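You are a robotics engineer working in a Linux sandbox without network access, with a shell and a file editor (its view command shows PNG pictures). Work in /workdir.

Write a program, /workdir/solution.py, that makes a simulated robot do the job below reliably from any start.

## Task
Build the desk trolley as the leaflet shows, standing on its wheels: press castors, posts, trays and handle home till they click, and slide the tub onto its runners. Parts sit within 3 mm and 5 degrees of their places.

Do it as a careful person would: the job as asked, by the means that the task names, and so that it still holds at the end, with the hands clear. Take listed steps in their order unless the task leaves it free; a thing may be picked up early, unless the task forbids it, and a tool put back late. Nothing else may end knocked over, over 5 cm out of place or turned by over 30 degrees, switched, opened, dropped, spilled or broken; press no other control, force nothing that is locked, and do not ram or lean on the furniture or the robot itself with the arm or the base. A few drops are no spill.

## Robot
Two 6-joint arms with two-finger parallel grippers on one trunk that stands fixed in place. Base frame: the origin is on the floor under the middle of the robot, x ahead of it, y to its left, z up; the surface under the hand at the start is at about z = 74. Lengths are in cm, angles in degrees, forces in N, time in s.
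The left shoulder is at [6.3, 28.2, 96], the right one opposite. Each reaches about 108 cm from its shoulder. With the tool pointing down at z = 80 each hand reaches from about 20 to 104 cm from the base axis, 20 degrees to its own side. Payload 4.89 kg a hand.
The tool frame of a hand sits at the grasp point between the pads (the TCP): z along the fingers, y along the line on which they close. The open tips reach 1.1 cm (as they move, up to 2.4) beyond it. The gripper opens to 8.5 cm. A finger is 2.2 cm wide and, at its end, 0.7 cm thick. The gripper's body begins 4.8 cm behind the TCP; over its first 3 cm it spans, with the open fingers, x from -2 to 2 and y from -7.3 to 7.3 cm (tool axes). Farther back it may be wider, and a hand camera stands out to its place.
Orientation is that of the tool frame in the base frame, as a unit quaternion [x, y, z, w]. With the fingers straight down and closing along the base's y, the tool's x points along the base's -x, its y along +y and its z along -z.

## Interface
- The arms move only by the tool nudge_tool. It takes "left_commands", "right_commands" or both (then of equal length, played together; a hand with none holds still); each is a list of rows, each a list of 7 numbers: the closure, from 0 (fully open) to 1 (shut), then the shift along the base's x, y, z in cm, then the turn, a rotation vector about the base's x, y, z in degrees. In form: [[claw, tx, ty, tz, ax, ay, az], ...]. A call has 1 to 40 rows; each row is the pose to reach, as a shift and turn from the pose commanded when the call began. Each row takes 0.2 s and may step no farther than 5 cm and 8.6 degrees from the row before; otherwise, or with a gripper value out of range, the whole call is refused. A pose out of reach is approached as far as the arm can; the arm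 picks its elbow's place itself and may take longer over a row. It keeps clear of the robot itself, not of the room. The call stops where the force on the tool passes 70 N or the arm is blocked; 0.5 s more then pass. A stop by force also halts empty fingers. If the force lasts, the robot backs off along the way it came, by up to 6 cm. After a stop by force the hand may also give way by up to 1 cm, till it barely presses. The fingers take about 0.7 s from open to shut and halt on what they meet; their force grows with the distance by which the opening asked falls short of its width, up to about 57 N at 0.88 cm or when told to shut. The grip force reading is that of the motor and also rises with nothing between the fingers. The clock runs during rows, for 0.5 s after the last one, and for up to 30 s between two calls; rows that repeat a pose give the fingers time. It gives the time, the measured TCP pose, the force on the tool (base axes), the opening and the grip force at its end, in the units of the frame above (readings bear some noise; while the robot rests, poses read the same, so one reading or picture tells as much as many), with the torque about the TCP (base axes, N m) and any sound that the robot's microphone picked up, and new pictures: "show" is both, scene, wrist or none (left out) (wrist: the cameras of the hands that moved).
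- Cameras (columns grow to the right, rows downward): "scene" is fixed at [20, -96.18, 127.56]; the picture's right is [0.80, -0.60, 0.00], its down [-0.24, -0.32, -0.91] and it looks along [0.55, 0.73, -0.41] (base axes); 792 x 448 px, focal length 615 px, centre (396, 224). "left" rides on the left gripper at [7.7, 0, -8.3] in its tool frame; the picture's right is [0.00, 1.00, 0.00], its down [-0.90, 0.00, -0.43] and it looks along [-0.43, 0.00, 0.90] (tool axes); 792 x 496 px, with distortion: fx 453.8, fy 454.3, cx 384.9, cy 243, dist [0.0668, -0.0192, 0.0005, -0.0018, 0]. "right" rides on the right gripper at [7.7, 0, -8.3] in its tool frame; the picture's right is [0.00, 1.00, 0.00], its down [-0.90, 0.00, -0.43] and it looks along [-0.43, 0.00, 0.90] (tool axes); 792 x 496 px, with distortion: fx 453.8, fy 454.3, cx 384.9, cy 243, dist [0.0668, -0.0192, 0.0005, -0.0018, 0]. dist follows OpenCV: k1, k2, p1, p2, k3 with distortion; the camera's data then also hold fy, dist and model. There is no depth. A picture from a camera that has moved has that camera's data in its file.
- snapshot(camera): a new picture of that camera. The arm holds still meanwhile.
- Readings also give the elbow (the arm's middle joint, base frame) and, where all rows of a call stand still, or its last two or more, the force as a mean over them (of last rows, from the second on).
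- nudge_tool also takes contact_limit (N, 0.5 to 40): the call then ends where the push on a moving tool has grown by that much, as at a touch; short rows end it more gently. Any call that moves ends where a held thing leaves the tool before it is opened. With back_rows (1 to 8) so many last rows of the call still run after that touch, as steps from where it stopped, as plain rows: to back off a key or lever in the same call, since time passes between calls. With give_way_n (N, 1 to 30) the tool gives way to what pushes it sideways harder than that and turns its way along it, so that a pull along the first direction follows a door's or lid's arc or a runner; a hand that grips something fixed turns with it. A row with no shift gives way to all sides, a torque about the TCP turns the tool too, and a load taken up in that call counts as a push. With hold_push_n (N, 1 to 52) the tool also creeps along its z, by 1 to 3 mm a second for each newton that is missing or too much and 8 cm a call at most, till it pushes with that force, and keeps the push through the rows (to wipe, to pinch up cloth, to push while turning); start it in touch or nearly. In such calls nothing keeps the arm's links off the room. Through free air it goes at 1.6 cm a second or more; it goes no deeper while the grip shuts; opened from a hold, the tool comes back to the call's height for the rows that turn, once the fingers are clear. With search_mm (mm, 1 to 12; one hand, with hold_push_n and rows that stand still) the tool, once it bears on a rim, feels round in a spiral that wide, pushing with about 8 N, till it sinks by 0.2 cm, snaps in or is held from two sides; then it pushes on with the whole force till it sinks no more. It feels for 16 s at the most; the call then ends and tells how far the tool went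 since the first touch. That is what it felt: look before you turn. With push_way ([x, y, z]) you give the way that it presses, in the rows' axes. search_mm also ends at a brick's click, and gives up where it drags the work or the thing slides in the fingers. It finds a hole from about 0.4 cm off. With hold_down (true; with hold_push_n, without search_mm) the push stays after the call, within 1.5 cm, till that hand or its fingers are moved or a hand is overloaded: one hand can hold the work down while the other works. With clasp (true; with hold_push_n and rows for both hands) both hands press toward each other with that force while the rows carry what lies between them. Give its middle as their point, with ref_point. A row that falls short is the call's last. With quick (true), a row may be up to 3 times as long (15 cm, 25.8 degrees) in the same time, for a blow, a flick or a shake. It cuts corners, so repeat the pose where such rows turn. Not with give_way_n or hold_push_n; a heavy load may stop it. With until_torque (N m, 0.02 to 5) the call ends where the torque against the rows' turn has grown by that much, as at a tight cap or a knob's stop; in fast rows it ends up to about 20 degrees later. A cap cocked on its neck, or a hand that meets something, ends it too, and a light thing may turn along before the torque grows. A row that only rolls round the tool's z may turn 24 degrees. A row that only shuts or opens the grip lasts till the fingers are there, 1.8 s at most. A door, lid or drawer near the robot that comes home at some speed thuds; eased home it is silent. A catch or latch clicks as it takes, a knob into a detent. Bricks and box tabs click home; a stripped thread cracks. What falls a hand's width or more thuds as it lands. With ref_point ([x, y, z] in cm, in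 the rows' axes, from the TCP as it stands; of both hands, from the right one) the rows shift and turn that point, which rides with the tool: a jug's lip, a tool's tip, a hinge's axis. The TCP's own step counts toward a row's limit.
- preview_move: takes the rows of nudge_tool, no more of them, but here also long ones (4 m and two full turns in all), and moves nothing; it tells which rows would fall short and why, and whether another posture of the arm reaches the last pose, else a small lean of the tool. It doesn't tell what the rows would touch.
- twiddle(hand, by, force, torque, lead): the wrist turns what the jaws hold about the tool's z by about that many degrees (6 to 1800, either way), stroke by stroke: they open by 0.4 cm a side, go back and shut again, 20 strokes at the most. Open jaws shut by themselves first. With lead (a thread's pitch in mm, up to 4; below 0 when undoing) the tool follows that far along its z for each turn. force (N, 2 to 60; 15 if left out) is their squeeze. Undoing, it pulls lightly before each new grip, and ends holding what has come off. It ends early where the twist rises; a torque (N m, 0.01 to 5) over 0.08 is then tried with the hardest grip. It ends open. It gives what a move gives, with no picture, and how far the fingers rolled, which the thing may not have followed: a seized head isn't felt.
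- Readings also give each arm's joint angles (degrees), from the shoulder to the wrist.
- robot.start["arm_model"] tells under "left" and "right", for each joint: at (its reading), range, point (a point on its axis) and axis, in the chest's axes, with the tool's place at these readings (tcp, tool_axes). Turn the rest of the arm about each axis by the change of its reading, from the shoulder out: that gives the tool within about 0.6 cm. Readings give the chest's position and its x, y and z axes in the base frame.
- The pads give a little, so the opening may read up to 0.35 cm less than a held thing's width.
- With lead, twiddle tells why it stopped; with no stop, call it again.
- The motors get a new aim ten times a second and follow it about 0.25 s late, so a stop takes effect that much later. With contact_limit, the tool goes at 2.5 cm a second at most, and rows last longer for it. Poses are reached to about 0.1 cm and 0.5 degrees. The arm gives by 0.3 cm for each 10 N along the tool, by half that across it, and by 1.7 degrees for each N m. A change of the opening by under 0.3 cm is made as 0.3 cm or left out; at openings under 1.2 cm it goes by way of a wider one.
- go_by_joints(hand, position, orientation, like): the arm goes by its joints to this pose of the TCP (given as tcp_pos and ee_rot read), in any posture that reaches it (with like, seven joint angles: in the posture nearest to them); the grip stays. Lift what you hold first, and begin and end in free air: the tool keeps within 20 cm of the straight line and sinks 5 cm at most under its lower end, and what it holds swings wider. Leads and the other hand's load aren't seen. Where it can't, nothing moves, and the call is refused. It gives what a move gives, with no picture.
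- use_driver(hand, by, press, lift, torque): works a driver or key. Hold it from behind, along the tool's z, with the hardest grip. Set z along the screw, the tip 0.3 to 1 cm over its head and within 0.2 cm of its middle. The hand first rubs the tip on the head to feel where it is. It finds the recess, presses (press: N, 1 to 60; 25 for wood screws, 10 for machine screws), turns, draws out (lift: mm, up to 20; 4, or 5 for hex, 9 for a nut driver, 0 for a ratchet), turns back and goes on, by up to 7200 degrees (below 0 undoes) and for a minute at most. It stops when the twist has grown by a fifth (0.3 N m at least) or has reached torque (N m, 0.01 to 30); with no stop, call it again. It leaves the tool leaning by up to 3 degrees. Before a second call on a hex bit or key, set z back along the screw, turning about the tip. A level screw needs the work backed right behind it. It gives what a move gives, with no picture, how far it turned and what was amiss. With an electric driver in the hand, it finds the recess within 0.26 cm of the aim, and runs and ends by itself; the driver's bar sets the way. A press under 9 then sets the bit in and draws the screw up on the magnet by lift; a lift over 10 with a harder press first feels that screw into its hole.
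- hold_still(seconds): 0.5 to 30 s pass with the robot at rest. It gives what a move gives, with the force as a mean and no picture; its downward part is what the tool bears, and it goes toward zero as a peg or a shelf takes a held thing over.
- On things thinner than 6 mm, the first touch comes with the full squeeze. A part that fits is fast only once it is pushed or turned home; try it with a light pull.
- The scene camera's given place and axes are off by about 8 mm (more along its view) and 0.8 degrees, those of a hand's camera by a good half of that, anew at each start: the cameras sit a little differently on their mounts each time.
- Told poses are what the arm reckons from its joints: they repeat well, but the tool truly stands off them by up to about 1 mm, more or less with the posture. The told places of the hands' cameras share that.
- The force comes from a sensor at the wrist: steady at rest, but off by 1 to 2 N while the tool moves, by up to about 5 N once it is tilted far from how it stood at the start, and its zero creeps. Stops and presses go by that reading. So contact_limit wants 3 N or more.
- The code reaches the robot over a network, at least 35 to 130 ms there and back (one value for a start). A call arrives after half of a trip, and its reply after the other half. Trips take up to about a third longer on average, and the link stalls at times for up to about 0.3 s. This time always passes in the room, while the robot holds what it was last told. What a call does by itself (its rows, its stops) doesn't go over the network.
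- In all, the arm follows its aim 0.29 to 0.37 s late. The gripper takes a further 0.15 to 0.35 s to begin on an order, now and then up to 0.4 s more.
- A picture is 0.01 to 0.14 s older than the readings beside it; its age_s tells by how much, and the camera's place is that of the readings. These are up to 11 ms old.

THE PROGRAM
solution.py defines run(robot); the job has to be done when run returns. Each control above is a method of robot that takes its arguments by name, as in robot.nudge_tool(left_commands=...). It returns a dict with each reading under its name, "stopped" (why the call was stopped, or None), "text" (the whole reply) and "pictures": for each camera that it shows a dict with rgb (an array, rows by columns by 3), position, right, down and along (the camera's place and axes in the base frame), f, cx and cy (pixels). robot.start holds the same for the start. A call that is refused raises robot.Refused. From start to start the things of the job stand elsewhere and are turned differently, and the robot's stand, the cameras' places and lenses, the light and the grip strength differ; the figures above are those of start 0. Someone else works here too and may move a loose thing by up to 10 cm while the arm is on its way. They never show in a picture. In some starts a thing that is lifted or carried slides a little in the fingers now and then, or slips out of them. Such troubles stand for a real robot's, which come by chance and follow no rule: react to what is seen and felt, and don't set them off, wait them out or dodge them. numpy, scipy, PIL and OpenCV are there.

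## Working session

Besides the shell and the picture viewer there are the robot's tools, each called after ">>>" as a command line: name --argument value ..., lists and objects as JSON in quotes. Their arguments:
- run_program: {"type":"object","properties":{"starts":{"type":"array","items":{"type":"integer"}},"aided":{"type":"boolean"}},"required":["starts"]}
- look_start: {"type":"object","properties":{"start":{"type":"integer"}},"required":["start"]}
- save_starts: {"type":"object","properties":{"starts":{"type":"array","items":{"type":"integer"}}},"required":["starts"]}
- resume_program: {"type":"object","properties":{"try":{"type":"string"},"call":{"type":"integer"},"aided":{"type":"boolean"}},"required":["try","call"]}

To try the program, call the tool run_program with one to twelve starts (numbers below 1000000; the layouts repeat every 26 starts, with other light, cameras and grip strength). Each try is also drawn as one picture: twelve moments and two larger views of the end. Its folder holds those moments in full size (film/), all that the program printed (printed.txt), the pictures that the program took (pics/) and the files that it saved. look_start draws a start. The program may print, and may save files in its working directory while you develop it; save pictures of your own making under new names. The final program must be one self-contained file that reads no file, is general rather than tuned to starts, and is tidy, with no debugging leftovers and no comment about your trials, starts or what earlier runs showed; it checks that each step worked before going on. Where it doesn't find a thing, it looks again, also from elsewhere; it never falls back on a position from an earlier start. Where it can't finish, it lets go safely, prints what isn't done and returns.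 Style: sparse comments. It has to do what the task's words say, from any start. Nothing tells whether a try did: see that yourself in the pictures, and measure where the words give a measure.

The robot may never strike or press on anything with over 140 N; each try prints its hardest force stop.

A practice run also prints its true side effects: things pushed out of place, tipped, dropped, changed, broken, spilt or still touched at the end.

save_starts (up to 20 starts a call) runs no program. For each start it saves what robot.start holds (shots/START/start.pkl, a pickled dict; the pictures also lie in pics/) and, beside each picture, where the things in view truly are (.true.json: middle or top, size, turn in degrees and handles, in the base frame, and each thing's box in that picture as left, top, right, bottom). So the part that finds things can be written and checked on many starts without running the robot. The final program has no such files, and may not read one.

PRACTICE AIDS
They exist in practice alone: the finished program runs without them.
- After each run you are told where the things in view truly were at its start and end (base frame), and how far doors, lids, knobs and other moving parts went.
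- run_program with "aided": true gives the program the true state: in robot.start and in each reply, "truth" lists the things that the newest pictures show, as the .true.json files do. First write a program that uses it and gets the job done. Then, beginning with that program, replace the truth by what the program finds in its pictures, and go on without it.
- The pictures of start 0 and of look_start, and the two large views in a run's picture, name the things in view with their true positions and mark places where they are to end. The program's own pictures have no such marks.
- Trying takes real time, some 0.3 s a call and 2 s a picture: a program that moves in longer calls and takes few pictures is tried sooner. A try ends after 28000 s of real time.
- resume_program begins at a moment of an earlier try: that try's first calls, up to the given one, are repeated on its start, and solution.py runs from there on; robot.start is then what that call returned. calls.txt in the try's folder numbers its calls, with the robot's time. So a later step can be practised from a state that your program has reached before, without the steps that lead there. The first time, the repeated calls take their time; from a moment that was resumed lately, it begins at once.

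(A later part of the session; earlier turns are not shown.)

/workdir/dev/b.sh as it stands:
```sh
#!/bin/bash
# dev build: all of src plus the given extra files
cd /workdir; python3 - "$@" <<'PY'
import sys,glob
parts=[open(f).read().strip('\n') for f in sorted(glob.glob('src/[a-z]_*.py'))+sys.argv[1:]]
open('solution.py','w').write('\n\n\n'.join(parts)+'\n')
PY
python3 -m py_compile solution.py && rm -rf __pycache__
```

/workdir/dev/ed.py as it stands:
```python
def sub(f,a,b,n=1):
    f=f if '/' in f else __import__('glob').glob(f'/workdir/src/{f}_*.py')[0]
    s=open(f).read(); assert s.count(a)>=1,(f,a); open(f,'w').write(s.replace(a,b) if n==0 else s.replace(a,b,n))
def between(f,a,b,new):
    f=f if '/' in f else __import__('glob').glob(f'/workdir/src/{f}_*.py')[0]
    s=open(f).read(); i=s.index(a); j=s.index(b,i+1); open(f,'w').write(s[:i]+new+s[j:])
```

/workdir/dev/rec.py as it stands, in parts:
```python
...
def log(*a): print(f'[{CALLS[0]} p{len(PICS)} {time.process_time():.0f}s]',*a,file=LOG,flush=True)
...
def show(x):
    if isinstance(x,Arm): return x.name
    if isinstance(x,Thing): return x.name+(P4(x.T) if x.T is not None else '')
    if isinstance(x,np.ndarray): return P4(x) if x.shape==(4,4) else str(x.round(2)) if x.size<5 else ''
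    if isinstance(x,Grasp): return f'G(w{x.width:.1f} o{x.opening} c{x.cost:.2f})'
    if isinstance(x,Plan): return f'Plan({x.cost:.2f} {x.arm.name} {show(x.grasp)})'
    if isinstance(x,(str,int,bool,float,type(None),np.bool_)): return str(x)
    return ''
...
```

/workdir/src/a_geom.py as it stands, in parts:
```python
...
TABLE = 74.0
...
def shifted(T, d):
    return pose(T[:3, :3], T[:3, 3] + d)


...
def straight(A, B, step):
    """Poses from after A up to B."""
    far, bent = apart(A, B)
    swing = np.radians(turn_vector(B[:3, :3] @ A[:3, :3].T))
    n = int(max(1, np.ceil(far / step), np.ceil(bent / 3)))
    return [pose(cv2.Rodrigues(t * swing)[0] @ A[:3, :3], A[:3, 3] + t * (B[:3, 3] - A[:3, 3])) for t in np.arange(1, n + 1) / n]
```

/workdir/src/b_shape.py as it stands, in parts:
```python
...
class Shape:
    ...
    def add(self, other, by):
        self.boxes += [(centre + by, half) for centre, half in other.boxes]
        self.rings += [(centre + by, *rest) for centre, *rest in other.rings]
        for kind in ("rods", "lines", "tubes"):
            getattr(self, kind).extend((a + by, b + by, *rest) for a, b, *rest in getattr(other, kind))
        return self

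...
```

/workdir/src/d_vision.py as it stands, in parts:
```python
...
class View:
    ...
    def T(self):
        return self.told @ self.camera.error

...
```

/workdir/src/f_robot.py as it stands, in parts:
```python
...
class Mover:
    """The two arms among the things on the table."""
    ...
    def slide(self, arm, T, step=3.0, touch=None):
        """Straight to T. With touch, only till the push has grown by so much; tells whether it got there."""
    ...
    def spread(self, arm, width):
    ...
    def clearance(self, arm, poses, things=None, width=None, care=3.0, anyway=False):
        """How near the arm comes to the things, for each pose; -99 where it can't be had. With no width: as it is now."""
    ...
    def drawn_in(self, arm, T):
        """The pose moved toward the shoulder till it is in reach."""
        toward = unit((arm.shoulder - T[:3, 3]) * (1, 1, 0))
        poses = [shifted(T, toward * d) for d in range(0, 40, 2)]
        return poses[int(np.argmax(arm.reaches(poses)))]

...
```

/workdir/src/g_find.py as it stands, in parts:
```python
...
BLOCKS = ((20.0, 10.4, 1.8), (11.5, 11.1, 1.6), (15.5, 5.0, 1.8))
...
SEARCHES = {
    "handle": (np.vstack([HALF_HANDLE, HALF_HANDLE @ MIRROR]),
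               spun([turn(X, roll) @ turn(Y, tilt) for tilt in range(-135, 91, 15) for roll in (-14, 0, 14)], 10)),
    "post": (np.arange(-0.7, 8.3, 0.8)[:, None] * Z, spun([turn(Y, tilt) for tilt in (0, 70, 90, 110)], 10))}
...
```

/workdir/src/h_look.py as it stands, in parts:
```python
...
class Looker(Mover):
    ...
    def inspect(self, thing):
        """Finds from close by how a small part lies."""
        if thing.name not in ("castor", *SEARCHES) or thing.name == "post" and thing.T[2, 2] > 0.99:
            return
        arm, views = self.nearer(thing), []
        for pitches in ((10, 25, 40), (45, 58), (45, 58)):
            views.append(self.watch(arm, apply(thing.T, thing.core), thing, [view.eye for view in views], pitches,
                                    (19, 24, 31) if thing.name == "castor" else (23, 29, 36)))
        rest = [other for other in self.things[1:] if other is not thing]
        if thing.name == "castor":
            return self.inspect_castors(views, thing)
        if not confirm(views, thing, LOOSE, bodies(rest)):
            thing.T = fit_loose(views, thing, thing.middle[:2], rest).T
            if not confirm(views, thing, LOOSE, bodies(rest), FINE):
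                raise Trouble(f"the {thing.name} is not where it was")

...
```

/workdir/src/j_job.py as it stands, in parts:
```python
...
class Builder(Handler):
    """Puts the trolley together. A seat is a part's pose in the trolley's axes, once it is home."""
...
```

View /workdir/tmp/a.png

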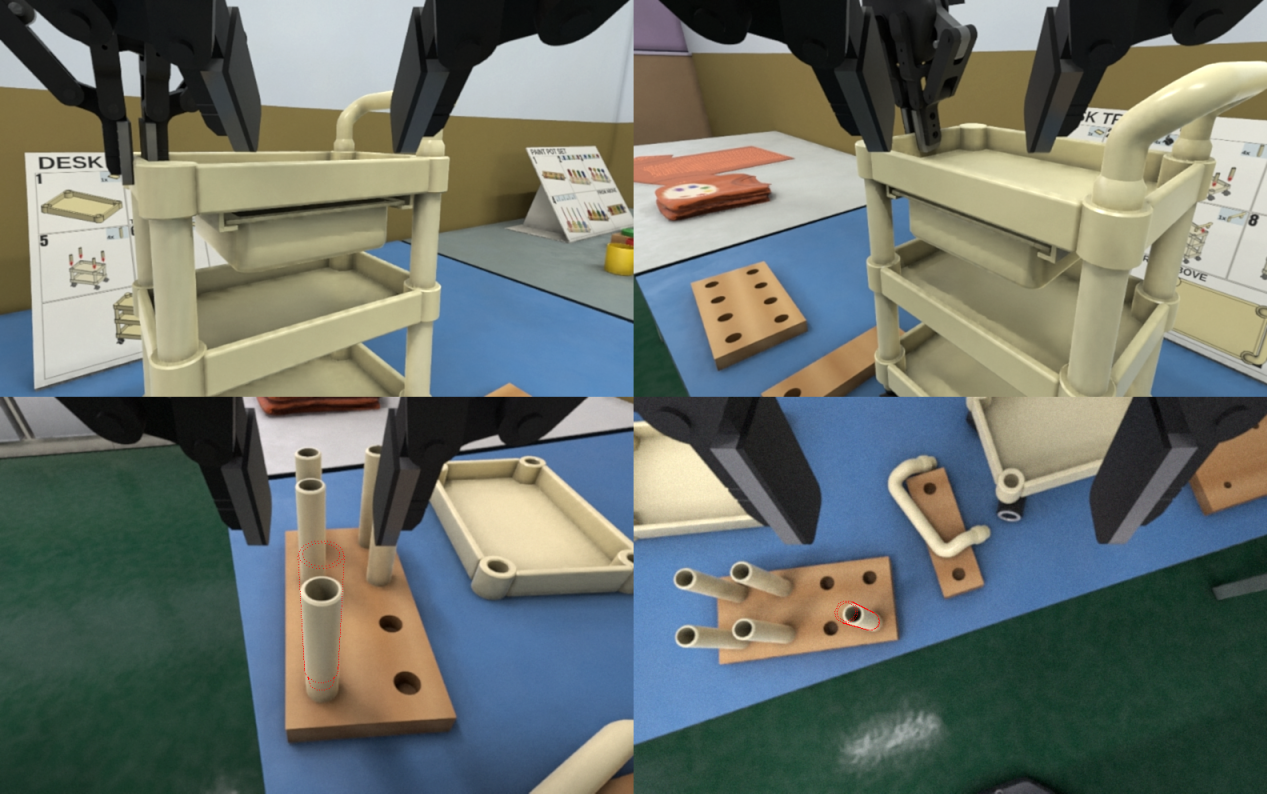

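```bash
cd /workdir; PYTHONPATH=dev python3 - <<'E'
from ed import *
sub('h','''        if thing.name not in ("castor", *SEARCHES) or thing.name == "post" and thing.T[2, 2] > 0.99:
            return
''','''        racked = thing.name == "post" and thing.T[2, 2] > 0.99 and abs(thing.T[2, 3] - TABLE - BLOCKS[0][2]) < 0.3
        if racked or thing.name not in ("castor", *SEARCHES):
            return
''')
E
cd runs; for r in 057* 058*; do echo -n "$r "; grep locate_tub $r/log.txt | tail -1 | cut -d'>' -f2 | cut -c1-32; done; grep -h "dip" 057*/log.txt 058*/log.txt | wc -l;  grep -h "insert ->" 057*/log.txt 058*/log.txt | wc -l; grep -c poke 058*/log.txt | tr '\n' ' '; grep -h relax 05[78]*/log.txt | grep True | awk '{print $(NF-1)}' | tr -d ']' | sort -n | awk '{a[NR]=$1} END {print a[1],a[int(NR/2)],a[int(NR*.9)],a[int(NR*.98)],a[NR]}'
```

```text
057_start130  (0.06 -0.07 0.02 y0.2 t0.0) bas
057_start137  (0.05 0.02 0.01 y0.0 t0.1) base
057_start141 057_start142  (-0.08 -0.00 0.02 y-0.1 t0.1) b
057_start143  (-0.06 -0.09 0.06 y0.0 t0.1) ba
057_start146  (-0.06 0.02 -0.00 y-0.4 t0.1) b
057_start147  (-0.06 -0.11 0.01 y-0.0 t0.1) b
057_start148  (-0.07 0.04 0.00 y0.1 t0.1) bas
057_start150  (-0.03 0.01 -0.01 y-0.1 t0.1) b
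057_start152  (-0.14 -0.01 0.03 y-0.1 t0.1) b
057_start153 057_start154  (-0.10 0.06 0.03 y0.2 t0.1) bas
058_start209  (-0.07 0.03 0.05 y0.1 t0.1) bas
058_start210  (-0.08 0.10 0.03 y-0.1 t0.1) ba
058_start211  (0.02 -0.04 0.06 y0.0 t0.0) bas
058_start213  (-0.06 -0.07 0.01 y-0.1 t0.1) b
058_start214  (-0.07 -0.01 0.02 y-0.0 t0.1) b
058_start217  (-0.10 0.07 -0.01 y0.1 t0.1) ba
058_start219  (0.14 -0.02 0.02 y0.1 t0.0) bas
058_start227  (-0.08 0.15 -0.09 y-0.2 t0.1) b
058_start229  (-0.07 0.03 -0.04 y0.1 t0.1) ba
058_start231  (-0.16 0.08 -0.06 y-0.2 t0.1) b
058_start232  (0.02 -0.16 0.02 y-0.1 t0.0) ba
058_start233  (-0.02 -0.12 0.05 y0.3 t0.0) ba
271
332
058_start209/log.txt:2 058_start210/log.txt:2 058_start211/log.txt:2 058_start213/log.txt:2 058_start214/log.txt:2 058_start217/log.txt:2 058_start219/log.txt:2 058_start227/log.txt:2 058_start229/log.txt:2 058_start231/log.txt:2 058_start232/log.txt:2 058_start233/log.txt:2 -5.5 18.8 29.5 36.8 47.7
```

```bash
cd /workdir; cat > dev/drop.py <<'E'
# practice only: lets go of parts in the air to exercise the recovery
DROPS={'post':(0.35,15),'castor':(0.3,6),'shelf':(1,12),'top':(1,22),'handle':(1,12),'tub':(1,20),'base':(1,12)}
DROPPED=set(); RNG=[]
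_pick=Builder.pick
def pick(self,arm,thing,grasp):
    _pick(self,arm,thing,grasp)
    if not RNG: RNG.append(np.random.default_rng(int(abs(arm.T[:3,3].sum())*1000)))
    p,H=DROPS[thing.name]
    if STEP[0] not in DROPPED:
        DROPPED.add(STEP[0])
        if RNG[0].random()<p:
            T=self.drawn_in(arm,shifted(arm.aim,RNG[0].uniform(0.2,1)*H*Z))
            if self.clearance(arm,straight(arm.aim,T,2)[1:] or [T]).min()<0: return
            self.slide(arm,T); log('DROP',show(thing))
            self.spread(arm,arm.width+2.5); self.spread(arm,0); log('   still held?',arm.width)
Builder.pick=pick
_ts=Builder.take_stock
TRUTH={}
_look2=Mover.look
def look(self,arm):
    v=_look2(self,arm)
    for t in self.robot.last.get('truth') or []:
        if t.get('centre') is not None: TRUTH[t['name'],tuple(np.round(t['centre']))]=t
    return v
Mover.look=look
_rec=Builder.recover
def recover(self):
    TRUTH.clear()
    try: _rec(self)
    finally: log('     TRUE',[(n.split()[-1],t['centre'],t.get('yaw'),t.get('tilt')) for (n,_),t in TRUTH.items() if n.split()[-1] not in('hood','wheel','block') and not ('post' in n and (t.get('tilt') or 0)<3 and min(abs(t['centre'][2]-z) for z in (79.5,85.4,95.5))<0.3)])
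Builder.recover=recover
E
grep -o '"name[^}]*}' shots/0/pics/000_scene.true.json 2>/dev/null | head -3; ls shots/0/pics | head; python3 -c "
import json,glob
d=json.load(open(glob.glob('/workdir/shots/0/pics/*scene*.true.json')[0])); print(str(d)[:700])"; dev/b.sh dev/rec.py dev/drop.py
```

```text
"name": "desk trolley base", "centre": [81.5, -11.5, 75.3], "size": [21.2, 14.2, 2.6], "yaw": -90.0, "tilt": 180, "foot_top_z": [74.0, 76.6], "box": [337, 218, 458, 286]}
"name": "small hanging tub", "centre": [68.2, -46.8, 75.8], "size": [13.2, 12.4, 3.6], "yaw": -91.0, "tilt": 0, "foot_top_z": [74.0, 77.6], "box": [406, 316, 540, 410]}
"name": "small castor", "centre": [65.5, -22.8, 74.7], "size": [1.5, 1.5, 1.5], "yaw": -5.0, "tilt": 52, "foot_top_z": [73.6, 75.7], "box": [354, 296, 365, 307]}
000_left.json
000_left.png
000_left.true.json
000_right.json
000_right.png
000_right.true.json
000_scene.json
000_scene.png
000_scene.true.json
{'time_s': 0.0, 'things': [{'name': 'desk trolley base', 'centre': [81.5, -11.5, 75.3], 'size': [21.2, 14.2, 2.6], 'yaw': -90.0, 'tilt': 180, 'foot_top_z': [74.0, 76.6], 'box': [337, 218, 458, 286]}, {'name': 'small hanging tub', 'centre': [68.2, -46.8, 75.8], 'size': [13.2, 12.4, 3.6], 'yaw': -91.0, 'tilt': 0, 'foot_top_z': [74.0, 77.6], 'box': [406, 316, 540, 410]}, {'name': 'small castor', 'centre': [65.5, -22.8, 74.7], 'size': [1.5, 1.5, 1.5], 'yaw': -5.0, 'tilt': 52, 'foot_top_z': [73.6, 75.7], 'box': [354, 296, 365, 307]}, {'name': 'small castor', 'centre': [68.9, -17.8, 74.7], 'size': [1.5, 1.5, 1.5], 'yaw': -5.0, 'tilt': 52, 'foot_top_z': [73.6, 75.7], 'box': [354, 279, 364, 289]}, {
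```

>>> run_program --starts '[260,264,267,268,270,272,273,275,276,278,280,282]' --aided true

```text
start 260: the program ran to its end; ended at 1316 s after 685 calls; force stops 3, the hardest at 95 N; side effects: none; picture: runs/059_start260/film.png
truly, at the start (base frame, cm): desk trolley base middle [81.5, -11.5, 75.3], turned -90.0 degrees; small hanging tub middle [68.2, -46.8, 75.8], turned -91.0 degrees; small castor middle [65.5, -22.8, 74.7], turned -5.0 degrees; small castor middle [68.9, -17.8, 74.7], turned -5.0 degrees; small castor middle [84.4, -33.4, 74.7], turned 143.0 degrees; small castor middle [63.6, -16.3, 74.7], turned -46.0 degrees; short post middle [64.3, 33.3, 79.5], turned -92.0 degrees; short post middle [64.1, 28.3, 79.5], turned -92.0 degrees; short post middle [63.9, 23.3, 79.5], turned -92.0 degrees; short post middle [63.7, 18.3, 79.5], turned -92.0 degrees; desk trolley shelf middle [92.6, 27.0, 75.3], turned -26.0 degrees; desk trolley top middle [93.9, -50.8, 75.8], turned 162.0 degrees; small push handle middle [74.6, 7.1, 78.3], turned -94.0 degrees; short post middle [69.7, 33.1, 79.5], turned -92.0 degrees; short post middle [69.5, 28.1, 79.5], turned -92.0 degrees; short post middle [69.3, 23.1, 79.5], turned -92.0 degrees
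truly, at the end (base frame, cm): desk trolley base middle [83.4, -3.6, 80.4], turned -25.0 degrees; small hanging tub middle [68.2, -46.8, 75.8], turned -91.0 degrees; small castor middle [72.6, -4.8, 78.2], turned -166.0 degrees; small castor middle [89.3, -12.6, 78.2], turned -78.0 degrees; short post middle [88.5, -9.5, 84.4], turned -98.0 degrees; short post middle [77.5, 5.5, 85.4], turned 48.0 degrees; short post middle [72.6, -4.8, 85.4], turned 69.0 degrees; short post middle [63.8, 18.3, 79.5], turned -92.0 degrees; desk trolley shelf middle [92.6, 27.0, 75.3], turned -26.0 degrees; desk trolley top middle [93.9, -50.8, 75.8], turned 162.0 degrees; small push handle middle [75.2, 12.3, 78.3], turned -81.0 degrees; short post middle [89.2, -12.4, 85.9], turned -45.0 degrees; short post middle [69.5, 28.1, 79.5], turned -92.0 degrees; short post middle [89.2, -4.6, 75.0], turned -95.0 degrees; short post middle [69.1, 18.1, 79.5], turned -92.0 degrees; castor block middle [69.5, -32.0, 74.8], turned -90.0 degrees
the castor slipped out of the fingers; looking again
the castor slipped out of the fingers; looking again
the trolley is not in view; looking again
the post is not where it was; looking again
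the post or the trolley is not where it was; looking again
the fingers didn't get to the post; looking again
the post or the trolley is not where it was; looking again
the arm met something on its way; looking again
the arm met something on its way; giving up
Not done: 6 x post, 1 x shelf, 1 x top, 1 x handle, 1 x tub

start 264: the program ran to its end; ended at 2106 s after 1189 calls; force stops 0; side effects: dt post block tipped; dt post block on the floor; picture: runs/059_start264/film.png
truly, at the start (base frame, cm): desk trolley base middle [76.5, -1.5, 75.3], turned -90.0 degrees; small hanging tub middle [69.4, -39.2, 75.8], turned 93.0 degrees; small castor middle [58.8, 4.9, 74.7], turned -106.0 degrees; small castor middle [76.0, -18.6, 74.7], turned 54.0 degrees; small castor middle [91.6, -7.5, 74.7], turned 40.0 degrees; small castor middle [58.3, -4.7, 74.7], turned 152.0 degrees; short post middle [59.6, 39.0, 79.5], turned -87.0 degrees; short post middle [59.8, 34.0, 79.5], turned -87.0 degrees; short post middle [60.1, 29.0, 79.5], turned -87.0 degrees; short post middle [60.3, 24.0, 79.5], turned -87.0 degrees; desk trolley shelf middle [84.4, 31.8, 75.3], turned 38.0 degrees; desk trolley top middle [86.9, -33.7, 75.8], turned -92.0 degrees; small push handle middle [66.5, 13.5, 78.3], turned -90.0 degrees; short post middle [65.0, 39.2, 79.5], turned -87.0 degrees; short post middle [65.2, 34.2, 79.5], turned -87.0 degrees; short post middle [65.5, 29.2, 79.5], turned -87.0 degrees
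truly, at the end (base frame, cm): small hanging tub middle [69.4, -39.2, 75.8], turned 93.0 degrees; short post middle [60.0, 54.3, 78.8], turned -74.0 degrees; short post middle [79.2, 51.2, 78.9], turned -88.0 degrees; short post middle [68.1, 6.6, 78.9], turned -75.0 degrees; short post middle [61.6, 6.7, 78.9], turned -86.0 degrees; desk trolley shelf middle [57.4, 30.7, 75.3], turned 44.0 degrees; desk trolley top middle [86.9, -33.7, 75.8], turned -92.0 degrees; small push handle middle [66.5, 13.5, 78.3], turned -90.0 degrees; short post middle [85.6, 51.3, 78.9], turned -91.0 degrees; short post middle [72.8, 51.2, 78.9], turned -90.0 degrees; short post middle [64.8, 51.1, 78.9], turned -89.0 degrees; short post middle [79.1, 12.8, 78.9], turned -87.0 degrees; castor block middle [64.5, -22.0, 74.8], turned -90.0 degrees
truly, parts that move: small castor wheel turns from 0 (shut) to 360 (open) degrees: -1 at the start, -1 to 22.9 on the way, 20.7 at the end
the castor slipped out of the fingers; looking again
the castor slipped out of the fingers; looking again
the castor didn't click home; looking again
the base slipped out of the fingers; looking again
the shelf is in the way; looking again
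the base can't be turned over; looking again
the base can't be turned over; looking again
the base can't be turned over; looking again
the base can't be turned over; giving up
Not done: 8 x post, 1 x shelf, 1 x top, 1 x handle, 1 x tub

start 267: the program ran to its end; ended at 1421 s after 715 calls; force stops 0; side effects: dt post block tipped; dt base on the floor; dt castor1 on the floor; dt castor2 on the floor; dt castor3 on the floor; dt castor4 on the floor; picture: runs/059_start267/film.png
truly, at the start (base frame, cm): desk trolley base middle [81.5, -6.5, 75.3], turned -90.0 degrees; small hanging tub middle [70.2, -48.2, 75.8], turned 65.0 degrees; small castor middle [66.2, -1.3, 74.7], turned -55.0 degrees; small castor middle [68.6, 4.2, 74.6], turned 99.0 degrees; small castor middle [78.3, -23.9, 74.7], turned 96.0 degrees; small castor middle [92.6, -6.7, 75.3], turned -164.0 degrees; short post middle [63.7, 35.4, 79.5], turned -85.0 degrees; short post middle [64.2, 30.5, 79.5], turned -85.0 degrees; short post middle [64.6, 25.5, 79.5], turned -85.0 degrees; short post middle [65.1, 20.5, 79.5], turned -85.0 degrees; desk trolley shelf middle [99.2, 21.8, 75.3], turned -5.0 degrees; desk trolley top middle [89.0, -39.6, 75.8], turned -86.0 degrees; small push handle middle [82.2, 14.8, 75.9], turned -168.0 degrees; short post middle [69.1, 35.9, 79.5], turned -85.0 degrees; short post middle [69.6, 30.9, 79.5], turned -85.0 degrees; short post middle [70.0, 26.0, 79.5], turned -85.0 degrees
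truly, at the end (base frame, cm): desk trolley base middle [34.5, 40.2, 1.3], turned 4.0 degrees; small hanging tub middle [70.2, -48.2, 75.8], turned 65.0 degrees; short post middle [87.3, 49.4, 78.9], turned -100.0 degrees; short post middle [67.9, 44.7, 78.9], turned -85.0 degrees; short post middle [76.2, 1.6, 78.9], turned -85.0 degrees; desk trolley top middle [89.0, -39.6, 75.8], turned -86.0 degrees; small push handle middle [88.9, 1.3, 75.7], turned 88.0 degrees; short post middle [74.5, 46.6, 78.9], turned -84.0 degrees; short post middle [81.0, 49.5, 78.9], turned -83.0 degrees; short post middle [69.7, 1.8, 78.9], turned -85.0 degrees; castor block middle [69.5, -27.0, 74.8], turned -90.0 degrees
the castor slipped out of the fingers; looking again
the base slipped out of the fingers; looking again
the shelf is in the way; looking again
the post is not where it was; looking again
the trolley is not in view; looking again
the top is in the way; looking again
the top is in the way; giving up
Not done: 8 x post, 1 x shelf, 1 x top, 1 x handle, 1 x tub

start 268: the program ran to its end; ended at 2557 s after 1333 calls; force stops 0; side effects: none; picture: runs/059_start268/film.png
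truly, at the start (base frame, cm): desk trolley base middle [86.5, -21.5, 75.3], turned -90.0 degrees; small hanging tub middle [77.9, -65.5, 75.8], turned 176.0 degrees; small castor middle [89.5, -37.1, 74.7], turned -84.0 degrees; small castor middle [67.9, -28.6, 74.7], turned -6.0 degrees; small castor middle [83.2, -34.7, 74.7], turned 160.0 degrees; small castor middle [76.2, -55.3, 74.7], turned -146.0 degrees; short post middle [70.1, 17.5, 79.5], turned -92.0 degrees; short post middle [69.9, 12.5, 79.5], turned -92.0 degrees; short post middle [69.8, 7.5, 79.5], turned -92.0 degrees; short post middle [69.6, 2.5, 79.5], turned -92.0 degrees; desk trolley shelf middle [97.9, 17.9, 75.3], turned 7.0 degrees; desk trolley top middle [101.6, -54.4, 75.8], turned -14.0 degrees; small push handle middle [78.1, -6.0, 78.3], turned -89.0 degrees; short post middle [75.5, 17.3, 79.5], turned -92.0 degrees; short post middle [75.3, 12.3, 79.5], turned -92.0 degrees; short post middle [75.1, 7.3, 79.5], turned -92.0 degrees
truly, at the end (base frame, cm): desk trolley base middle [81.5, -20.8, 80.4], turned 89.0 degrees; small hanging tub middle [81.4, -20.7, 97.0], turned -91.0 degrees; small castor middle [76.0, -11.5, 78.2], turned 127.0 degrees; short post middle [87.0, -30.1, 85.4], turned -173.0 degrees; short post middle [87.4, -11.8, 85.4], turned 78.0 degrees; short post middle [76.0, -11.5, 95.5], turned 126.0 degrees; desk trolley shelf middle [81.5, -20.8, 90.5], turned -91.0 degrees; desk trolley top middle [81.5, -20.8, 100.1], turned -91.0 degrees; small push handle middle [81.3, -31.2, 104.4], turned -91.0 degrees; short post middle [87.4, -11.7, 95.5], turned -139.0 degrees; short post middle [76.0, -11.5, 85.4], turned -92.0 degrees; castor block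 middle [74.5, -42.0, 74.8], turned -90.0 degrees; small castor hood middle [74.9, -29.6, 76.2], turned to 65.8 degrees (shut 0.0, open 360.0); small castor wheel middle [74.8, -29.6, 75.5], turned to 63.9 degrees (shut 0.0, open 360.0)
truly, parts that move: small castor hood turns from 0 (shut) to 360 (open) degrees: 65.8 at the start, 65.8 to 65.8 on the way, 65.8 at the end; small castor wheel turns from 0 (shut) to 360 (open) degrees: 63.9 at the start, 63.9 to 63.9 on the way, 63.9 at the end
the fingers missed the castor; looking again
the post slipped out of the fingers; looking again
the post slipped out of the fingers; looking again
the shelf slipped out of the fingers; looking again
the post slipped out of the fingers; looking again
the post is not where it was; looking again
the post is not where it was; looking again
the post is not where it was; looking again
there is no free way for the arm; looking again
the top slipped out of the fingers; looking again
the handle slipped out of the fingers; looking again
the tub slipped out of the fingers; looking again
The trolley is built.

start 270: the program ran to its end; ended at 1771 s after 897 calls; force stops 0; side effects: dt post block on the floor; picture: runs/059_start270/film.png
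truly, at the start (base frame, cm): desk trolley base middle [86.5, -6.5, 75.3], turned -90.0 degrees; small hanging tub middle [81.7, -48.5, 75.8], turned -90.0 degrees; small castor middle [87.4, -25.9, 74.7], turned -66.0 degrees; small castor middle [69.5, -3.3, 74.7], turned -34.0 degrees; short post middle [71.1, 39.0, 79.5], turned -98.0 degrees; short post middle [70.3, 34.0, 79.5], turned -98.0 degrees; short post middle [69.6, 29.1, 79.5], turned -98.0 degrees; short post middle [68.9, 24.1, 79.5], turned -98.0 degrees; desk trolley shelf middle [101.3, 36.0, 75.3], turned -42.0 degrees; desk trolley top middle [107.9, -40.6, 75.8], turned -175.0 degrees; small push handle middle [87.7, 10.2, 78.3], turned -106.0 degrees; short post middle [76.4, 38.2, 79.5], turned -98.0 degrees; short post middle [75.7, 33.2, 79.5], turned -98.0 degrees; short post middle [75.0, 28.3, 79.5], turned -98.0 degrees; short post middle [74.3, 23.4, 79.5], turned -98.0 degrees; post block middle [72.7, 31.2, 74.9], turned -98.0 degrees
truly, at the end (base frame, cm): desk trolley base middle [76.6, 3.6, 75.3], turned -48.0 degrees; small hanging tub middle [81.7, -48.5, 75.8], turned -90.0 degrees; small castor middle [74.7, 14.2, 77.5], turned 90.0 degrees; small castor middle [78.6, -7.1, 77.5], turned -94.0 degrees; small castor middle [66.2, 6.6, 77.5], turned -105.0 degrees; short post middle [92.8, 4.2, 75.0], turned -79.0 degrees; short post middle [88.7, 5.3, 76.4], turned -70.0 degrees; short post middle [85.3, 11.8, 76.8], turned -99.0 degrees; short post middle [79.9, 15.3, 76.2], turned -177.0 degrees; desk trolley shelf middle [81.2, 34.3, 75.3], turned -87.0 degrees; desk trolley top middle [107.9, -40.6, 75.8], turned -175.0 degrees; small push handle middle [88.2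, 10.9, 78.3], turned -111.0 degrees; short post middle [101.5, 9.7, 78.8], turned -83.0 degrees; short post middle [91.8, 1.5, 78.9], turned -95.0 degrees; short post middle [84.3, 7.6, 76.0], turned -138.0 degrees; short post middle [78.3, 13.7, 75.0], turned 39.0 degrees
truly, parts that move: small castor wheel turns from 0 (shut) to 360 (open) degrees: -1 at the start, -110.3 to 108.3 on the way, 42.5 at the end; small castor hood turns from 0 (shut) to 360 (open) degrees: 0 at the start, -0.7 to 200.1 on the way, 165.3 at the end; small castor wheel turns from 0 (shut) to 360 (open) degrees: -2.3 at the start, -2.3 to -2.3 on the way, -2.3 at the end; small castor wheel turns from 0 (shut) to 360 (open) degrees: 73.7 at the start, 73.7 to 73.7 on the way, 73.7 at the end; small castor hood turns from 0 (shut) to 360 (open) degrees: 98.6 at the start, 98.6 to 102.2 on the way, 102.2 at the end; small castor hood turns from 0 (shut) to 360 (open) degrees: 109.5 at the start, 109.5 to 109.5 on the way, 109.5 at the end; small castor wheel turns from 0 (shut) to 360 (open) degrees: 0 at the start, 0 to 0.1 on the way, 0.1 at the end; small castor wheel turns from 0 (shut) to 360 (open) degrees: -3 at the start, -3 to -3 on the way, -3 at the end
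the castor slipped out of the fingers; looking again
the base slipped out of the fingers; looking again
the shelf is in the way; looking again
the base can't be turned over; looking again
the base can't be turned over; looking again
the base slipped out of the fingers; looking again
the shelf is in the way; giving up
Not done: 8 x post, 1 x shelf, 1 x top, 1 x handle, 1 x tub

start 272: the program ran to its end; ended at 1560 s after 842 calls; force stops 0; side effects: none; picture: runs/059_start272/film.png
truly, at the start (base frame, cm): desk trolley base middle [81.5, -6.5, 75.3], turned -90.0 degrees; small hanging tub middle [74.6, -45.2, 75.8], turned -126.0 degrees; small castor middle [64.9, -16.2, 74.7], turned -66.0 degrees; small castor middle [84.0, -25.5, 74.7], turned 87.0 degrees; small castor middle [69.1, -12.3, 74.7], turned -101.0 degrees; small castor middle [69.3, 0.0, 74.7], turned 154.0 degrees; short post middle [71.5, 32.9, 79.5], turned -86.0 degrees; short post middle [71.8, 27.9, 79.5], turned -86.0 degrees; short post middle [72.1, 22.9, 79.5], turned -86.0 degrees; short post middle [72.5, 17.9, 79.5], turned -86.0 degrees; desk trolley shelf middle [90.1, 19.1, 75.3], turned -86.0 degrees; desk trolley top middle [97.8, -36.0, 75.8], turned 77.0 degrees; small push handle middle [70.9, 8.8, 78.3], turned -89.0 degrees; short post middle [76.9, 33.2, 79.5], turned -86.0 degrees; short post middle [77.2, 28.2, 79.5], turned -86.0 degrees; short post middle [77.5, 23.2, 79.5], turned -86.0 degrees
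truly, at the end (base frame, cm): desk trolley base middle [89.2, -14.4, 80.4], turned 26.0 degrees; small hanging tub middle [74.6, -45.2, 75.8], turned -126.0 degrees; small castor middle [78.5, -13.2, 78.2], turned 157.0 degrees; short post middle [92.9, 6.1, 75.0], turned -65.0 degrees; short post middle [85.7, -32.1, 78.9], turned -86.0 degrees; short post middle [72.1, 22.9, 79.5], turned -86.0 degrees; short post middle [83.4, -23.5, 85.4], turned -16.0 degrees; desk trolley shelf middle [90.1, 19.1, 75.3], turned -86.0 degrees; desk trolley top middle [97.8, -36.0, 75.8], turned 77.0 degrees; small push handle middle [68.9, 10.6, 78.3], turned -92.0 degrees; short post middle [100.0, -15.7, 85.9], turned -58.0 degrees; short post middle [77.1, 28.3, 79.5], turned -86.0 degrees; short post middle [77.5, 23.3, 79.5], turned -86.0 degrees; short post middle [94.5, 4.3, 75.0], turned 115.0 degrees; castor block middle [69.5, -27.0, 74.8], turned -90.0 degrees
the fingers missed the castor; looking again
the castor slipped out of the fingers; looking again
the castor slipped out of the fingers; looking again
the post is not where it was; looking again
the post didn't come to its place; looking again
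the post is not where it was; looking again
the post or the trolley is not where it was; looking again
the post didn't come to its place; looking again
the post didn't come to its place; giving up
Not done: 7 x post, 1 x shelf, 1 x top, 1 x handle, 1 x tub

start 273: the program ran to its end; ended at 1731 s after 936 calls; force stops 0; side effects: dt post block on the floor; picture: runs/059_start273/film.png
truly, at the start (base frame, cm): desk trolley base middle [86.5, -16.5, 75.3], turned -90.0 degrees; small hanging tub middle [73.9, -53.4, 75.8], turned -91.0 degrees; small castor middle [83.6, -32.2, 74.7], turned -125.0 degrees; small castor middle [69.0, -22.9, 74.7], turned -106.0 degrees; small castor middle [72.1, -63.1, 74.7], turned -174.0 degrees; small castor middle [87.7, -31.6, 74.7], turned 74.0 degrees; short post middle [75.3, 24.0, 79.5], turned -103.0 degrees; short post middle [74.2, 19.2, 79.5], turned -103.0 degrees; short post middle [73.1, 14.3, 79.5], turned -103.0 degrees; short post middle [72.0, 9.4, 79.5], turned -103.0 degrees; desk trolley shelf middle [93.2, 19.5, 75.3], turned 93.0 degrees; desk trolley top middle [94.4, -55.3, 75.8], turned 88.0 degrees; small push handle middle [82.3, -0.9, 78.3], turned -89.0 degrees; short post middle [80.5, 22.8, 79.5], turned -103.0 degrees; short post middle [79.4, 18.0, 79.5], turned -103.0 degrees; short post middle [78.3, 13.1, 79.5], turned -103.0 degrees
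truly, at the end (base frame, cm): desk trolley base middle [93.9, -6.9, 80.4], turned 125.0 degrees; small hanging tub middle [73.9, -53.4, 75.8], turned -91.0 degrees; small castor middle [84.0, -2.6, 78.2], turned 167.0 degrees; short post middle [82.7, -14.0, 75.0], turned -24.0 degrees; short post middle [95.1, 0.2, 84.4], turned -73.0 degrees; short post middle [71.2, -1.5, 78.9], turned -103.0 degrees; short post middle [77.2, -5.2, 75.0], turned -10.0 degrees; desk trolley shelf middle [68.1, 24.4, 75.3], turned -65.0 degrees; desk trolley top middle [94.4, -55.3, 75.8], turned 88.0 degrees; small push handle middle [82.9, 2.3, 78.3], turned -77.0 degrees; short post middle [88.9, -4.7, 84.4], turned -42.0 degrees; short post middle [95.3, 6.4, 78.9], turned -118.0 degrees; short post middle [79.3, 39.6, 78.9], turned -103.0 degrees; short post middle [72.8, -8.0, 78.9], turned -118.0 degrees; castor block middle [74.5, -37.0, 74.8], turned -90.0 degrees
truly, parts that move: small castor hood turns from 0 (shut) to 360 (open) degrees: -64.6 at the start, -113 to 231.1 on the way, 133.6 at the end
the base slipped out of the fingers; looking again
the shelf is in the way; looking again
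the shelf is in the way; looking again
the base can't be turned over; looking again
there is no room for the fingers at the base; looking again
the base can't be turned over; giving up
Not done: 8 x post, 1 x shelf, 1 x top, 1 x handle, 1 x tub

start 275: the program ran to its end; ended at 1117 s after 479 calls; force stops 0; side effects: none; picture: runs/059_start275/film.png
truly, at the start (base frame, cm): desk trolley base middle [81.5, -11.5, 75.3], turned -90.0 degrees; small hanging tub middle [70.2, -52.6, 75.8], turned -83.0 degrees; small castor middle [93.1, -15.8, 74.7], turned -114.0 degrees; small castor middle [91.1, -25.5, 74.7], turned 54.0 degrees; small castor middle [65.5, -9.8, 74.7], turned 95.0 degrees; small castor middle [69.1, -21.6, 74.6], turned -69.0 degrees; short post middle [66.1, 33.6, 79.5], turned -78.0 degrees; short post middle [67.2, 28.7, 79.5], turned -78.0 degrees; short post middle [68.2, 23.8, 79.5], turned -78.0 degrees; short post middle [69.3, 18.9, 79.5], turned -78.0 degrees; desk trolley shelf middle [96.5, 29.2, 75.3], turned 53.0 degrees; desk trolley top middle [91.8, -49.9, 75.8], turned -16.0 degrees; small push handle middle [63.8, 5.1, 75.7], turned -163.0 degrees; short post middle [71.4, 34.7, 79.5], turned -78.0 degrees; short post middle [72.4, 29.8, 79.5], turned -78.0 degrees; short post middle [73.5, 24.9, 79.5], turned -78.0 degrees
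truly, at the end (base frame, cm): 
the castor slipped out of the fingers; looking again
the castor slipped out of the fingers; looking again
there is no room for the fingers at the castor; looking again
there is no room for the fingers at the castor; looking again
there is no room for the fingers at the castor; looking again
there is no room for the fingers at the castor; looking again
there is no room for the fingers at the castor; looking again
there is no room for the fingers at the castor; giving up
Not done: 2 x castor, 8 x post, 1 x shelf, 1 x top, 1 x handle, 1 x tub

start 276: the program ran to its end; ended at 1059 s after 568 calls; force stops 0; side effects: dt base on the floor; dt castor1 on the floor; dt castor2 on the floor; dt castor3 on the floor; dt castor4 on the floor; picture: runs/059_start276/film.png
truly, at the start (base frame, cm): desk trolley base middle [81.5, -11.5, 75.3], turned -90.0 degrees; small hanging tub middle [70.8, -52.1, 75.8], turned -101.0 degrees; small castor middle [69.5, -15.7, 74.7], turned 103.0 degrees; small castor middle [69.1, -4.8, 74.7], turned 105.0 degrees; small castor middle [62.0, -38.4, 74.7], turned -87.0 degrees; small castor middle [98.6, -12.6, 74.7], turned 139.0 degrees; short post middle [69.0, 30.2, 79.5], turned -82.0 degrees; short post middle [69.6, 25.2, 79.5], turned -82.0 degrees; short post middle [70.3, 20.3, 79.5], turned -82.0 degrees; short post middle [71.0, 15.3, 79.5], turned -82.0 degrees; desk trolley shelf middle [94.6, 28.6, 75.3], turned 22.0 degrees; desk trolley top middle [91.3, -46.0, 75.8], turned 112.0 degrees; small push handle middle [78.4, 4.7, 78.3], turned -86.0 degrees; short post middle [74.3, 30.9, 79.5], turned -82.0 degrees; short post middle [75.0, 25.9, 79.5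], turned -82.0 degrees; short post middle [75.7, 21.0, 79.5], turned -82.0 degrees
truly, at the end (base frame, cm): desk trolley base middle [70.5, -20.4, 1.3], turned 115.0 degrees; small hanging tub middle [70.8, -52.1, 75.8], turned -101.0 degrees; short post middle [68.0, 44.8, 78.9], turned -82.0 degrees; short post middle [83.9, -3.2, 78.8], turned -83.0 degrees; short post middle [69.6, -6.3, 78.9], turned -82.0 degrees; short post middle [66.4, 0.0, 78.9], turned -83.0 degrees; desk trolley shelf middle [94.6, 28.6, 75.3], turned 22.0 degrees; desk trolley top middle [91.3, -46.0, 75.8], turned 112.0 degrees; small push handle middle [78.4, 4.7, 78.3], turned -86.0 degrees; short post middle [74.3, 44.8, 78.9], turned -83.0 degrees; short post middle [98.3, 9.5, 78.9], turned -83.0 degrees; short post middle [76.2, -3.3, 78.9], turned -82.0 degrees; short post middle [91.8, 8.0, 78.9], turned -82.0 degrees; castor block middle [69.5, -32.0, 74.8], turned -90.0 degrees
the castor slipped out of the fingers; looking again
the base slipped out of the fingers; looking again
the shelf is in the way; looking again
the shelf is in the way; looking again
the shelf is in the way; looking again
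the shelf is in the way; looking again
the shelf is in the way; giving up
Not done: 8 x post, 1 x shelf, 1 x top, 1 x handle, 1 x tub

start 278: the program ran to its end; ended at 2343 s after 1240 calls; force stops 0; side effects: dt post2 on the floor; dt post4 on the floor; picture: runs/059_start278/film.png
truly, at the start (base frame, cm): desk trolley base middle [81.5, -11.5, 75.3], turned -90.0 degrees; small hanging tub middle [73.2, -50.0, 75.8], turned -88.0 degrees; small castor middle [79.3, -33.7, 74.7], turned -97.0 degrees; small castor middle [65.5, -13.0, 74.7], turned 63.0 degrees; small castor middle [63.9, -6.4, 74.7], turned 16.0 degrees; small castor middle [68.5, -20.6, 74.7], turned 92.0 degrees; short post middle [67.1, 28.2, 79.5], turned -100.0 degrees; short post middle [66.3, 23.2, 79.5], turned -100.0 degrees; short post middle [65.5, 18.3, 79.5], turned -100.0 degrees; short post middle [64.6, 13.4, 79.5], turned -100.0 degrees; desk trolley shelf middle [92.6, 24.6, 75.3], turned -149.0 degrees; desk trolley top middle [92.0, -49.7, 75.8], turned 79.0 degrees; small push handle middle [96.7, -10.6, 75.7], turned -163.0 degrees; short post middle [72.5, 27.3, 79.5], turned -100.0 degrees; short post middle [71.6, 22.3, 79.5], turned -100.0 degrees; short post middle [70.8, 17.4, 79.5], turned -100.0 degrees
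truly, at the end (base frame, cm): desk trolley base middle [78.7, -11.9, 80.4], turned 90.0 degrees; small hanging tub middle [73.2, -50.0, 75.8], turned -88.0 degrees; small castor middle [84.4, -21.1, 78.2], turned -46.0 degrees; small castor middle [73.0, -2.7, 78.2], turned 128.0 degrees; short post middle [84.3, -21.1, 95.5], turned 161.0 degrees; short post middle [72.9, -21.1, 95.5], turned 119.0 degrees; short post middle [48.8, 16.8, 1.0], turned 25.0 degrees; desk trolley shelf middle [78.7, -11.9, 90.5], turned -90.0 degrees; desk trolley top middle [92.0, -49.7, 75.8], turned 79.0 degrees; small push handle middle [88.9, -31.6, 74.9], turned 93.0 degrees; short post middle [73.0, -2.7, 85.4], turned 168.0 degrees; short post middle [73.0, -21.1, 85.4], turned 17.0 degrees; short post middle [84.4, -2.7, 85.4], turned 50.0 degrees; short post middle [84.4, -21.1, 85.4], turned -26.0 degrees; castor block middle [69.5, -32.0, 74.8], turned -90.0 degrees
the castor slipped out of the fingers; looking again
the castor slipped out of the fingers; looking again
the castor doesn't go into its place; looking again
the handle slipped out of the fingers; looking again
the handle slipped out of the fingers; looking again
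the post slipped out of the fingers; looking again
the post slipped out of the fingers; looking again
the post slipped out of the fingers; looking again
the shelf slipped out of the fingers; looking again
the post slipped out of the fingers; looking again
no post is in view; looking again
no post is in view; looking again
no post is in view; looking again
no post is in view; looking again
no post is in view; looking again
no post is in view; giving up
Not done: 2 x post, 1 x top, 1 x handle, 1 x tub

start 280: the program ran to its end; ended at 1304 s after 700 calls; force stops 0; side effects: dt base on the floor; dt castor1 on the floor; dt castor2 on the floor; dt castor3 on the floor; dt castor4 on the floor; picture: runs/059_start280/film.png
truly, at the start (base frame, cm): desk trolley base middle [76.5, -11.5, 75.3], turned -90.0 degrees; small hanging tub middle [66.3, -52.5, 75.8], turned 91.0 degrees; small castor middle [59.5, -41.2, 74.7], turned -6.0 degrees; small castor middle [65.8, -12.7, 74.7], turned -162.0 degrees; small castor middle [59.8, -15.8, 74.7], turned 167.0 degrees; small castor middle [69.3, -41.3, 74.7], turned 175.0 degrees; short post middle [59.7, 27.4, 79.5], turned -84.0 degrees; short post middle [60.1, 22.4, 79.5], turned -84.0 degrees; short post middle [60.6, 17.4, 79.5], turned -84.0 degrees; short post middle [61.1, 12.4, 79.5], turned -84.0 degrees; desk trolley shelf middle [91.8, 31.9, 75.3], turned -159.0 degrees; desk trolley top middle [88.8, -51.1, 75.8], turned -13.0 degrees; small push handle middle [85.5, 12.0, 75.7], turned -56.0 degrees; short post middle [65.0, 27.9, 79.5], turned -84.0 degrees; short post middle [65.5, 22.9, 79.5], turned -84.0 degrees; short post middle [66.0, 17.9, 79.5], turned -84.0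 degrees
truly, at the end (base frame, cm): desk trolley base middle [20.7, 32.9, 1.3], turned -134.0 degrees; small hanging tub middle [65.0, -62.4, 75.8], turned 91.0 degrees; short post middle [61.7, -8.1, 78.9], turned -84.0 degrees; short post middle [72.9, -3.2, 78.9], turned -85.0 degrees; short post middle [58.9, 13.5, 79.5], turned -35.0 degrees; short post middle [63.1, 10.7, 79.5], turned -34.0 degrees; desk trolley shelf middle [58.0, 43.4, 75.3], turned -111.0 degrees; desk trolley top middle [88.8, -51.1, 75.8], turned -13.0 degrees; small push handle middle [85.5, 12.0, 75.7], turned -56.0 degrees; short post middle [88.9, 3.1, 78.9], turned -85.0 degrees; short post middle [79.3, 0.0, 78.9], turned -84.0 degrees; short post middle [66.2, -3.0, 78.9], turned -84.0 degrees; short post middle [66.1, 15.0, 79.5], turned -34.0 degrees; castor block middle [64.5, -32.0, 74.8], turned -90.0 degrees; post block middle [58.4, 17.1, 74.9], turned -35.0 degrees
truly, parts that move: small castor hood turns from 0 (shut) to 360 (open) degrees: 0 at the start, 0 to 0 on the way, 0 at the end; small castor wheel turns from 0 (shut) to 360 (open) degrees: -0.4 at the start, -1 to 84.5 on the way, 84.5 at the end
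the base slipped out of the fingers; looking again
the shelf is in the way; looking again
the shelf is in the way; looking again
the base can't be turned over; looking again
the base can't be turned over; looking again
the base can't be turned over; giving up
Not done: 8 x post, 1 x shelf, 1 x top, 1 x handle, 1 x tub

start 282: the program ran to its end; ended at 1946 s after 996 calls; force stops 0; side effects: dt post block tipped; dt base on the floor; dt castor1 on the floor; dt castor2 on the floor; dt castor3 on the floor; dt castor4 on the floor; picture: runs/059_start282/film.png
truly, at the start (base frame, cm): desk trolley base middle [76.5, -16.5, 75.3], turned -90.0 degrees; small hanging tub middle [66.3, -62.2, 75.8], turned -152.0 degrees; small castor middle [62.6, -23.1, 74.7], turned 59.0 degrees; small castor middle [61.0, -27.6, 74.7], turned -142.0 degrees; small castor middle [57.3, -47.7, 74.7], turned -103.0 degrees; small castor middle [58.2, -1.4, 74.7], turned -70.0 degrees; short post middle [62.6, 28.5, 79.5], turned -89.0 degrees; short post middle [62.7, 23.5, 79.5], turned -89.0 degrees; short post middle [62.7, 18.5, 79.5], turned -89.0 degrees; short post middle [62.8, 13.5, 79.5], turned -89.0 degrees; desk trolley shelf middle [85.6, 21.6, 75.3], turned 117.0 degrees; desk trolley top middle [91.8, -54.3, 75.8], turned 83.0 degrees; small push handle middle [76.1, -0.9, 78.3], turned -86.0 degrees; short post middle [68.0, 28.6, 79.5], turned -89.0 degrees; short post middle [68.1, 23.6, 79.5], turned -89.0 degrees; short post middle [68.1, 18.6, 79.5], turned -89.0 degrees
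truly, at the end (base frame, cm): desk trolley base middle [14.7, -49.9, 1.3], turned -113.0 degrees; small hanging tub middle [66.3, -62.2, 75.8], turned -152.0 degrees; short post middle [80.9, 40.1, 78.9], turned -89.0 degrees; short post middle [61.5, 40.1, 78.9], turned -91.0 degrees; short post middle [61.7, -9.8, 78.9], turned -89.0 degrees; short post middle [63.8, -9.2, 75.0], turned 32.0 degrees; desk trolley shelf middle [57.8, 15.1, 75.3], turned -128.0 degrees; desk trolley top middle [91.8, -54.3, 75.8], turned 83.0 degrees; small push handle middle [76.1, -0.9, 78.3], turned -86.0 degrees; short post middle [74.3, 40.1, 78.9], turned -90.0 degrees; short post middle [67.8, 40.2, 78.9], turned -89.0 degrees; short post middle [72.8, -11.0, 75.0], turned -129.0 degrees; castor block middle [64.5, -37.0, 74.8], turned -90.0 degrees
truly, parts that move: small castor wheel turns from 0 (shut) to 360 (open) degrees: -1 at the start, -1 to 77.5 on the way, 23.3 at the end; small castor hood turns from 0 (shut) to 360 (open) degrees: 0 at the start, -0.1 to 10 on the way, 9.8 at the end
the castor is not where it was; looking again
the castor slipped out of the fingers; looking again
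the fingers didn't get to the castor; looking again
the base slipped out of the fingers; looking again
the shelf is in the way; looking again
the base can't be turned over; looking again
the base can't be turned over; looking again
the base can't be turned over; looking again
the base can't be turned over; giving up
Not done: 8 x post, 1 x shelf, 1 x top, 1 x handle, 1 x tub
```

```bash
cd /workdir/runs; for s in 264 267 270 273 276 280 282 260 272; do echo == $s; grep -A7 "DROP base" 059_start$s/log.txt | grep -E "DROP|take_stock|TRUE|held|!!" | head -4 | python3 -c "
import sys,re
for l in sys.stdin:
    if 'TRUE' in l: print('   TRUE',re.findall(r\"\('(?:base|shelf)'.*?\)\",l))
    elif 'take_stock' in l: print('   ',re.findall(r'(?:base|shelf)\(.*?\)',l))
    else: print(l[:130].rstrip())
"; done
```

```text
== 264
[608 p138 190s] DROP base(57.77 -2.45 86.91 y87.4 t179.7)
[610 p138 190s] !! carry_base the base slipped out of the fingers pics [137] scores [0.83]
    ['base(84.21 31.88 76.60 y37.7 t180.0)', 'shelf(84.24 31.92 74.03 y37.7 t0.0)']
   TRUE ["('base', [103.2, 12.6, 6.4], -18.0, 0)", "('shelf', [84.4, 31.8, 75.3], 38.0, 0)"]
== 267
[312 p76 134s] DROP base(63.75 -8.48 85.00 y90.0 t179.9)
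[315 p76 134s]    still held? 1.92
[316 p76 134s] !! set_down the base slipped out of the fingers pics [75] scores [0.86]
    ['base(99.28 21.73 76.59 y175.0 t180.0)', 'shelf(99.26 21.73 73.98 y175.0 t0.0)']
== 270
[323 p74 123s] DROP base(67.91 -4.61 90.51 y90.9 t179.8)
[325 p74 123s] !! carry_base the base slipped out of the fingers pics [73] scores [0.86]
    ['base(101.31 35.98 76.60 y137.5 t180.0)', 'shelf(101.31 35.97 73.99 y137.5 t0.0)']
   TRUE ["('base', [66.1, -4.7, 81.1], -87.0, 89)", "('shelf', [101.3, 36.0, 75.3], -42.0, 0)"]
== 273
[267 p54 72s] DROP base(68.25 -16.16 84.35 y90.4 t179.3)
[270 p54 72s]    still held? 2.4
[271 p54 76s] !! set_down the base slipped out of the fingers pics [53] scores [0.87]
    ['base(93.16 19.52 76.60 y92.9 t180.0)', 'shelf(93.12 19.56 74.04 y93.0 t0.0)']
== 276
[296 p69 90s] DROP base(63.18 -11.26 92.38 y88.8 t179.8)
[298 p69 90s] !! carry_base the base slipped out of the fingers pics [68] scores [0.88]
    ['base(94.59 28.61 76.60 y22.3 t180.0)', 'shelf(94.59 28.61 74.00 y22.4 t0.0)']
   TRUE ["('base', [70.5, -20.4, 1.3], 115.0, 180)", "('shelf', [94.6, 28.6, 75.3], 22.0, 0)"]
== 280
[242 p53 76s] DROP base(58.26 -11.52 84.42 y89.6 t179.7)
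[245 p53 76s]    still held? 2.4
[246 p53 77s] !! set_down the base slipped out of the fingers pics [52] scores [0.86]
    ['base(91.73 31.88 76.61 y21.4 t180.0)', 'shelf(91.72 31.88 74.01 y21.4 t0.0)']
== 282
[394 p103 144s] DROP base(59.61 -16.70 90.77 y89.6 t179.7)
[396 p103 144s] !! carry_base the base slipped out of the fingers pics [102] scores [0.79]
    ['base(85.58 21.59 76.60 y116.8 t180.0)', 'shelf(85.58 21.60 74.00 y116.7 t0.0)']
   TRUE ["('base', [14.7, -49.9, 1.3], -113.0, 180)", "('shelf', [85.6, 21.6, 75.3], 117.0, 0)"]
== 260
[351 p87 131s] DROP base(63.09 -11.32 85.16 y90.1 t179.8)
[354 p87 131s]    still held? 2.31
[365 p88 133s] !! locate_trolley the trolley is not in view pics [87] scores [0.08]
    ['base(83.35 -10.30 79.09 y-69.6 t0.0)', 'shelf(92.59 27.10 73.96 y154.0 t0.1)']
== 272
[409 p105 154s] DROP base(62.83 -6.59 85.90 y90.0 t179.8)
[412 p105 154s]    still held? 2.21
```

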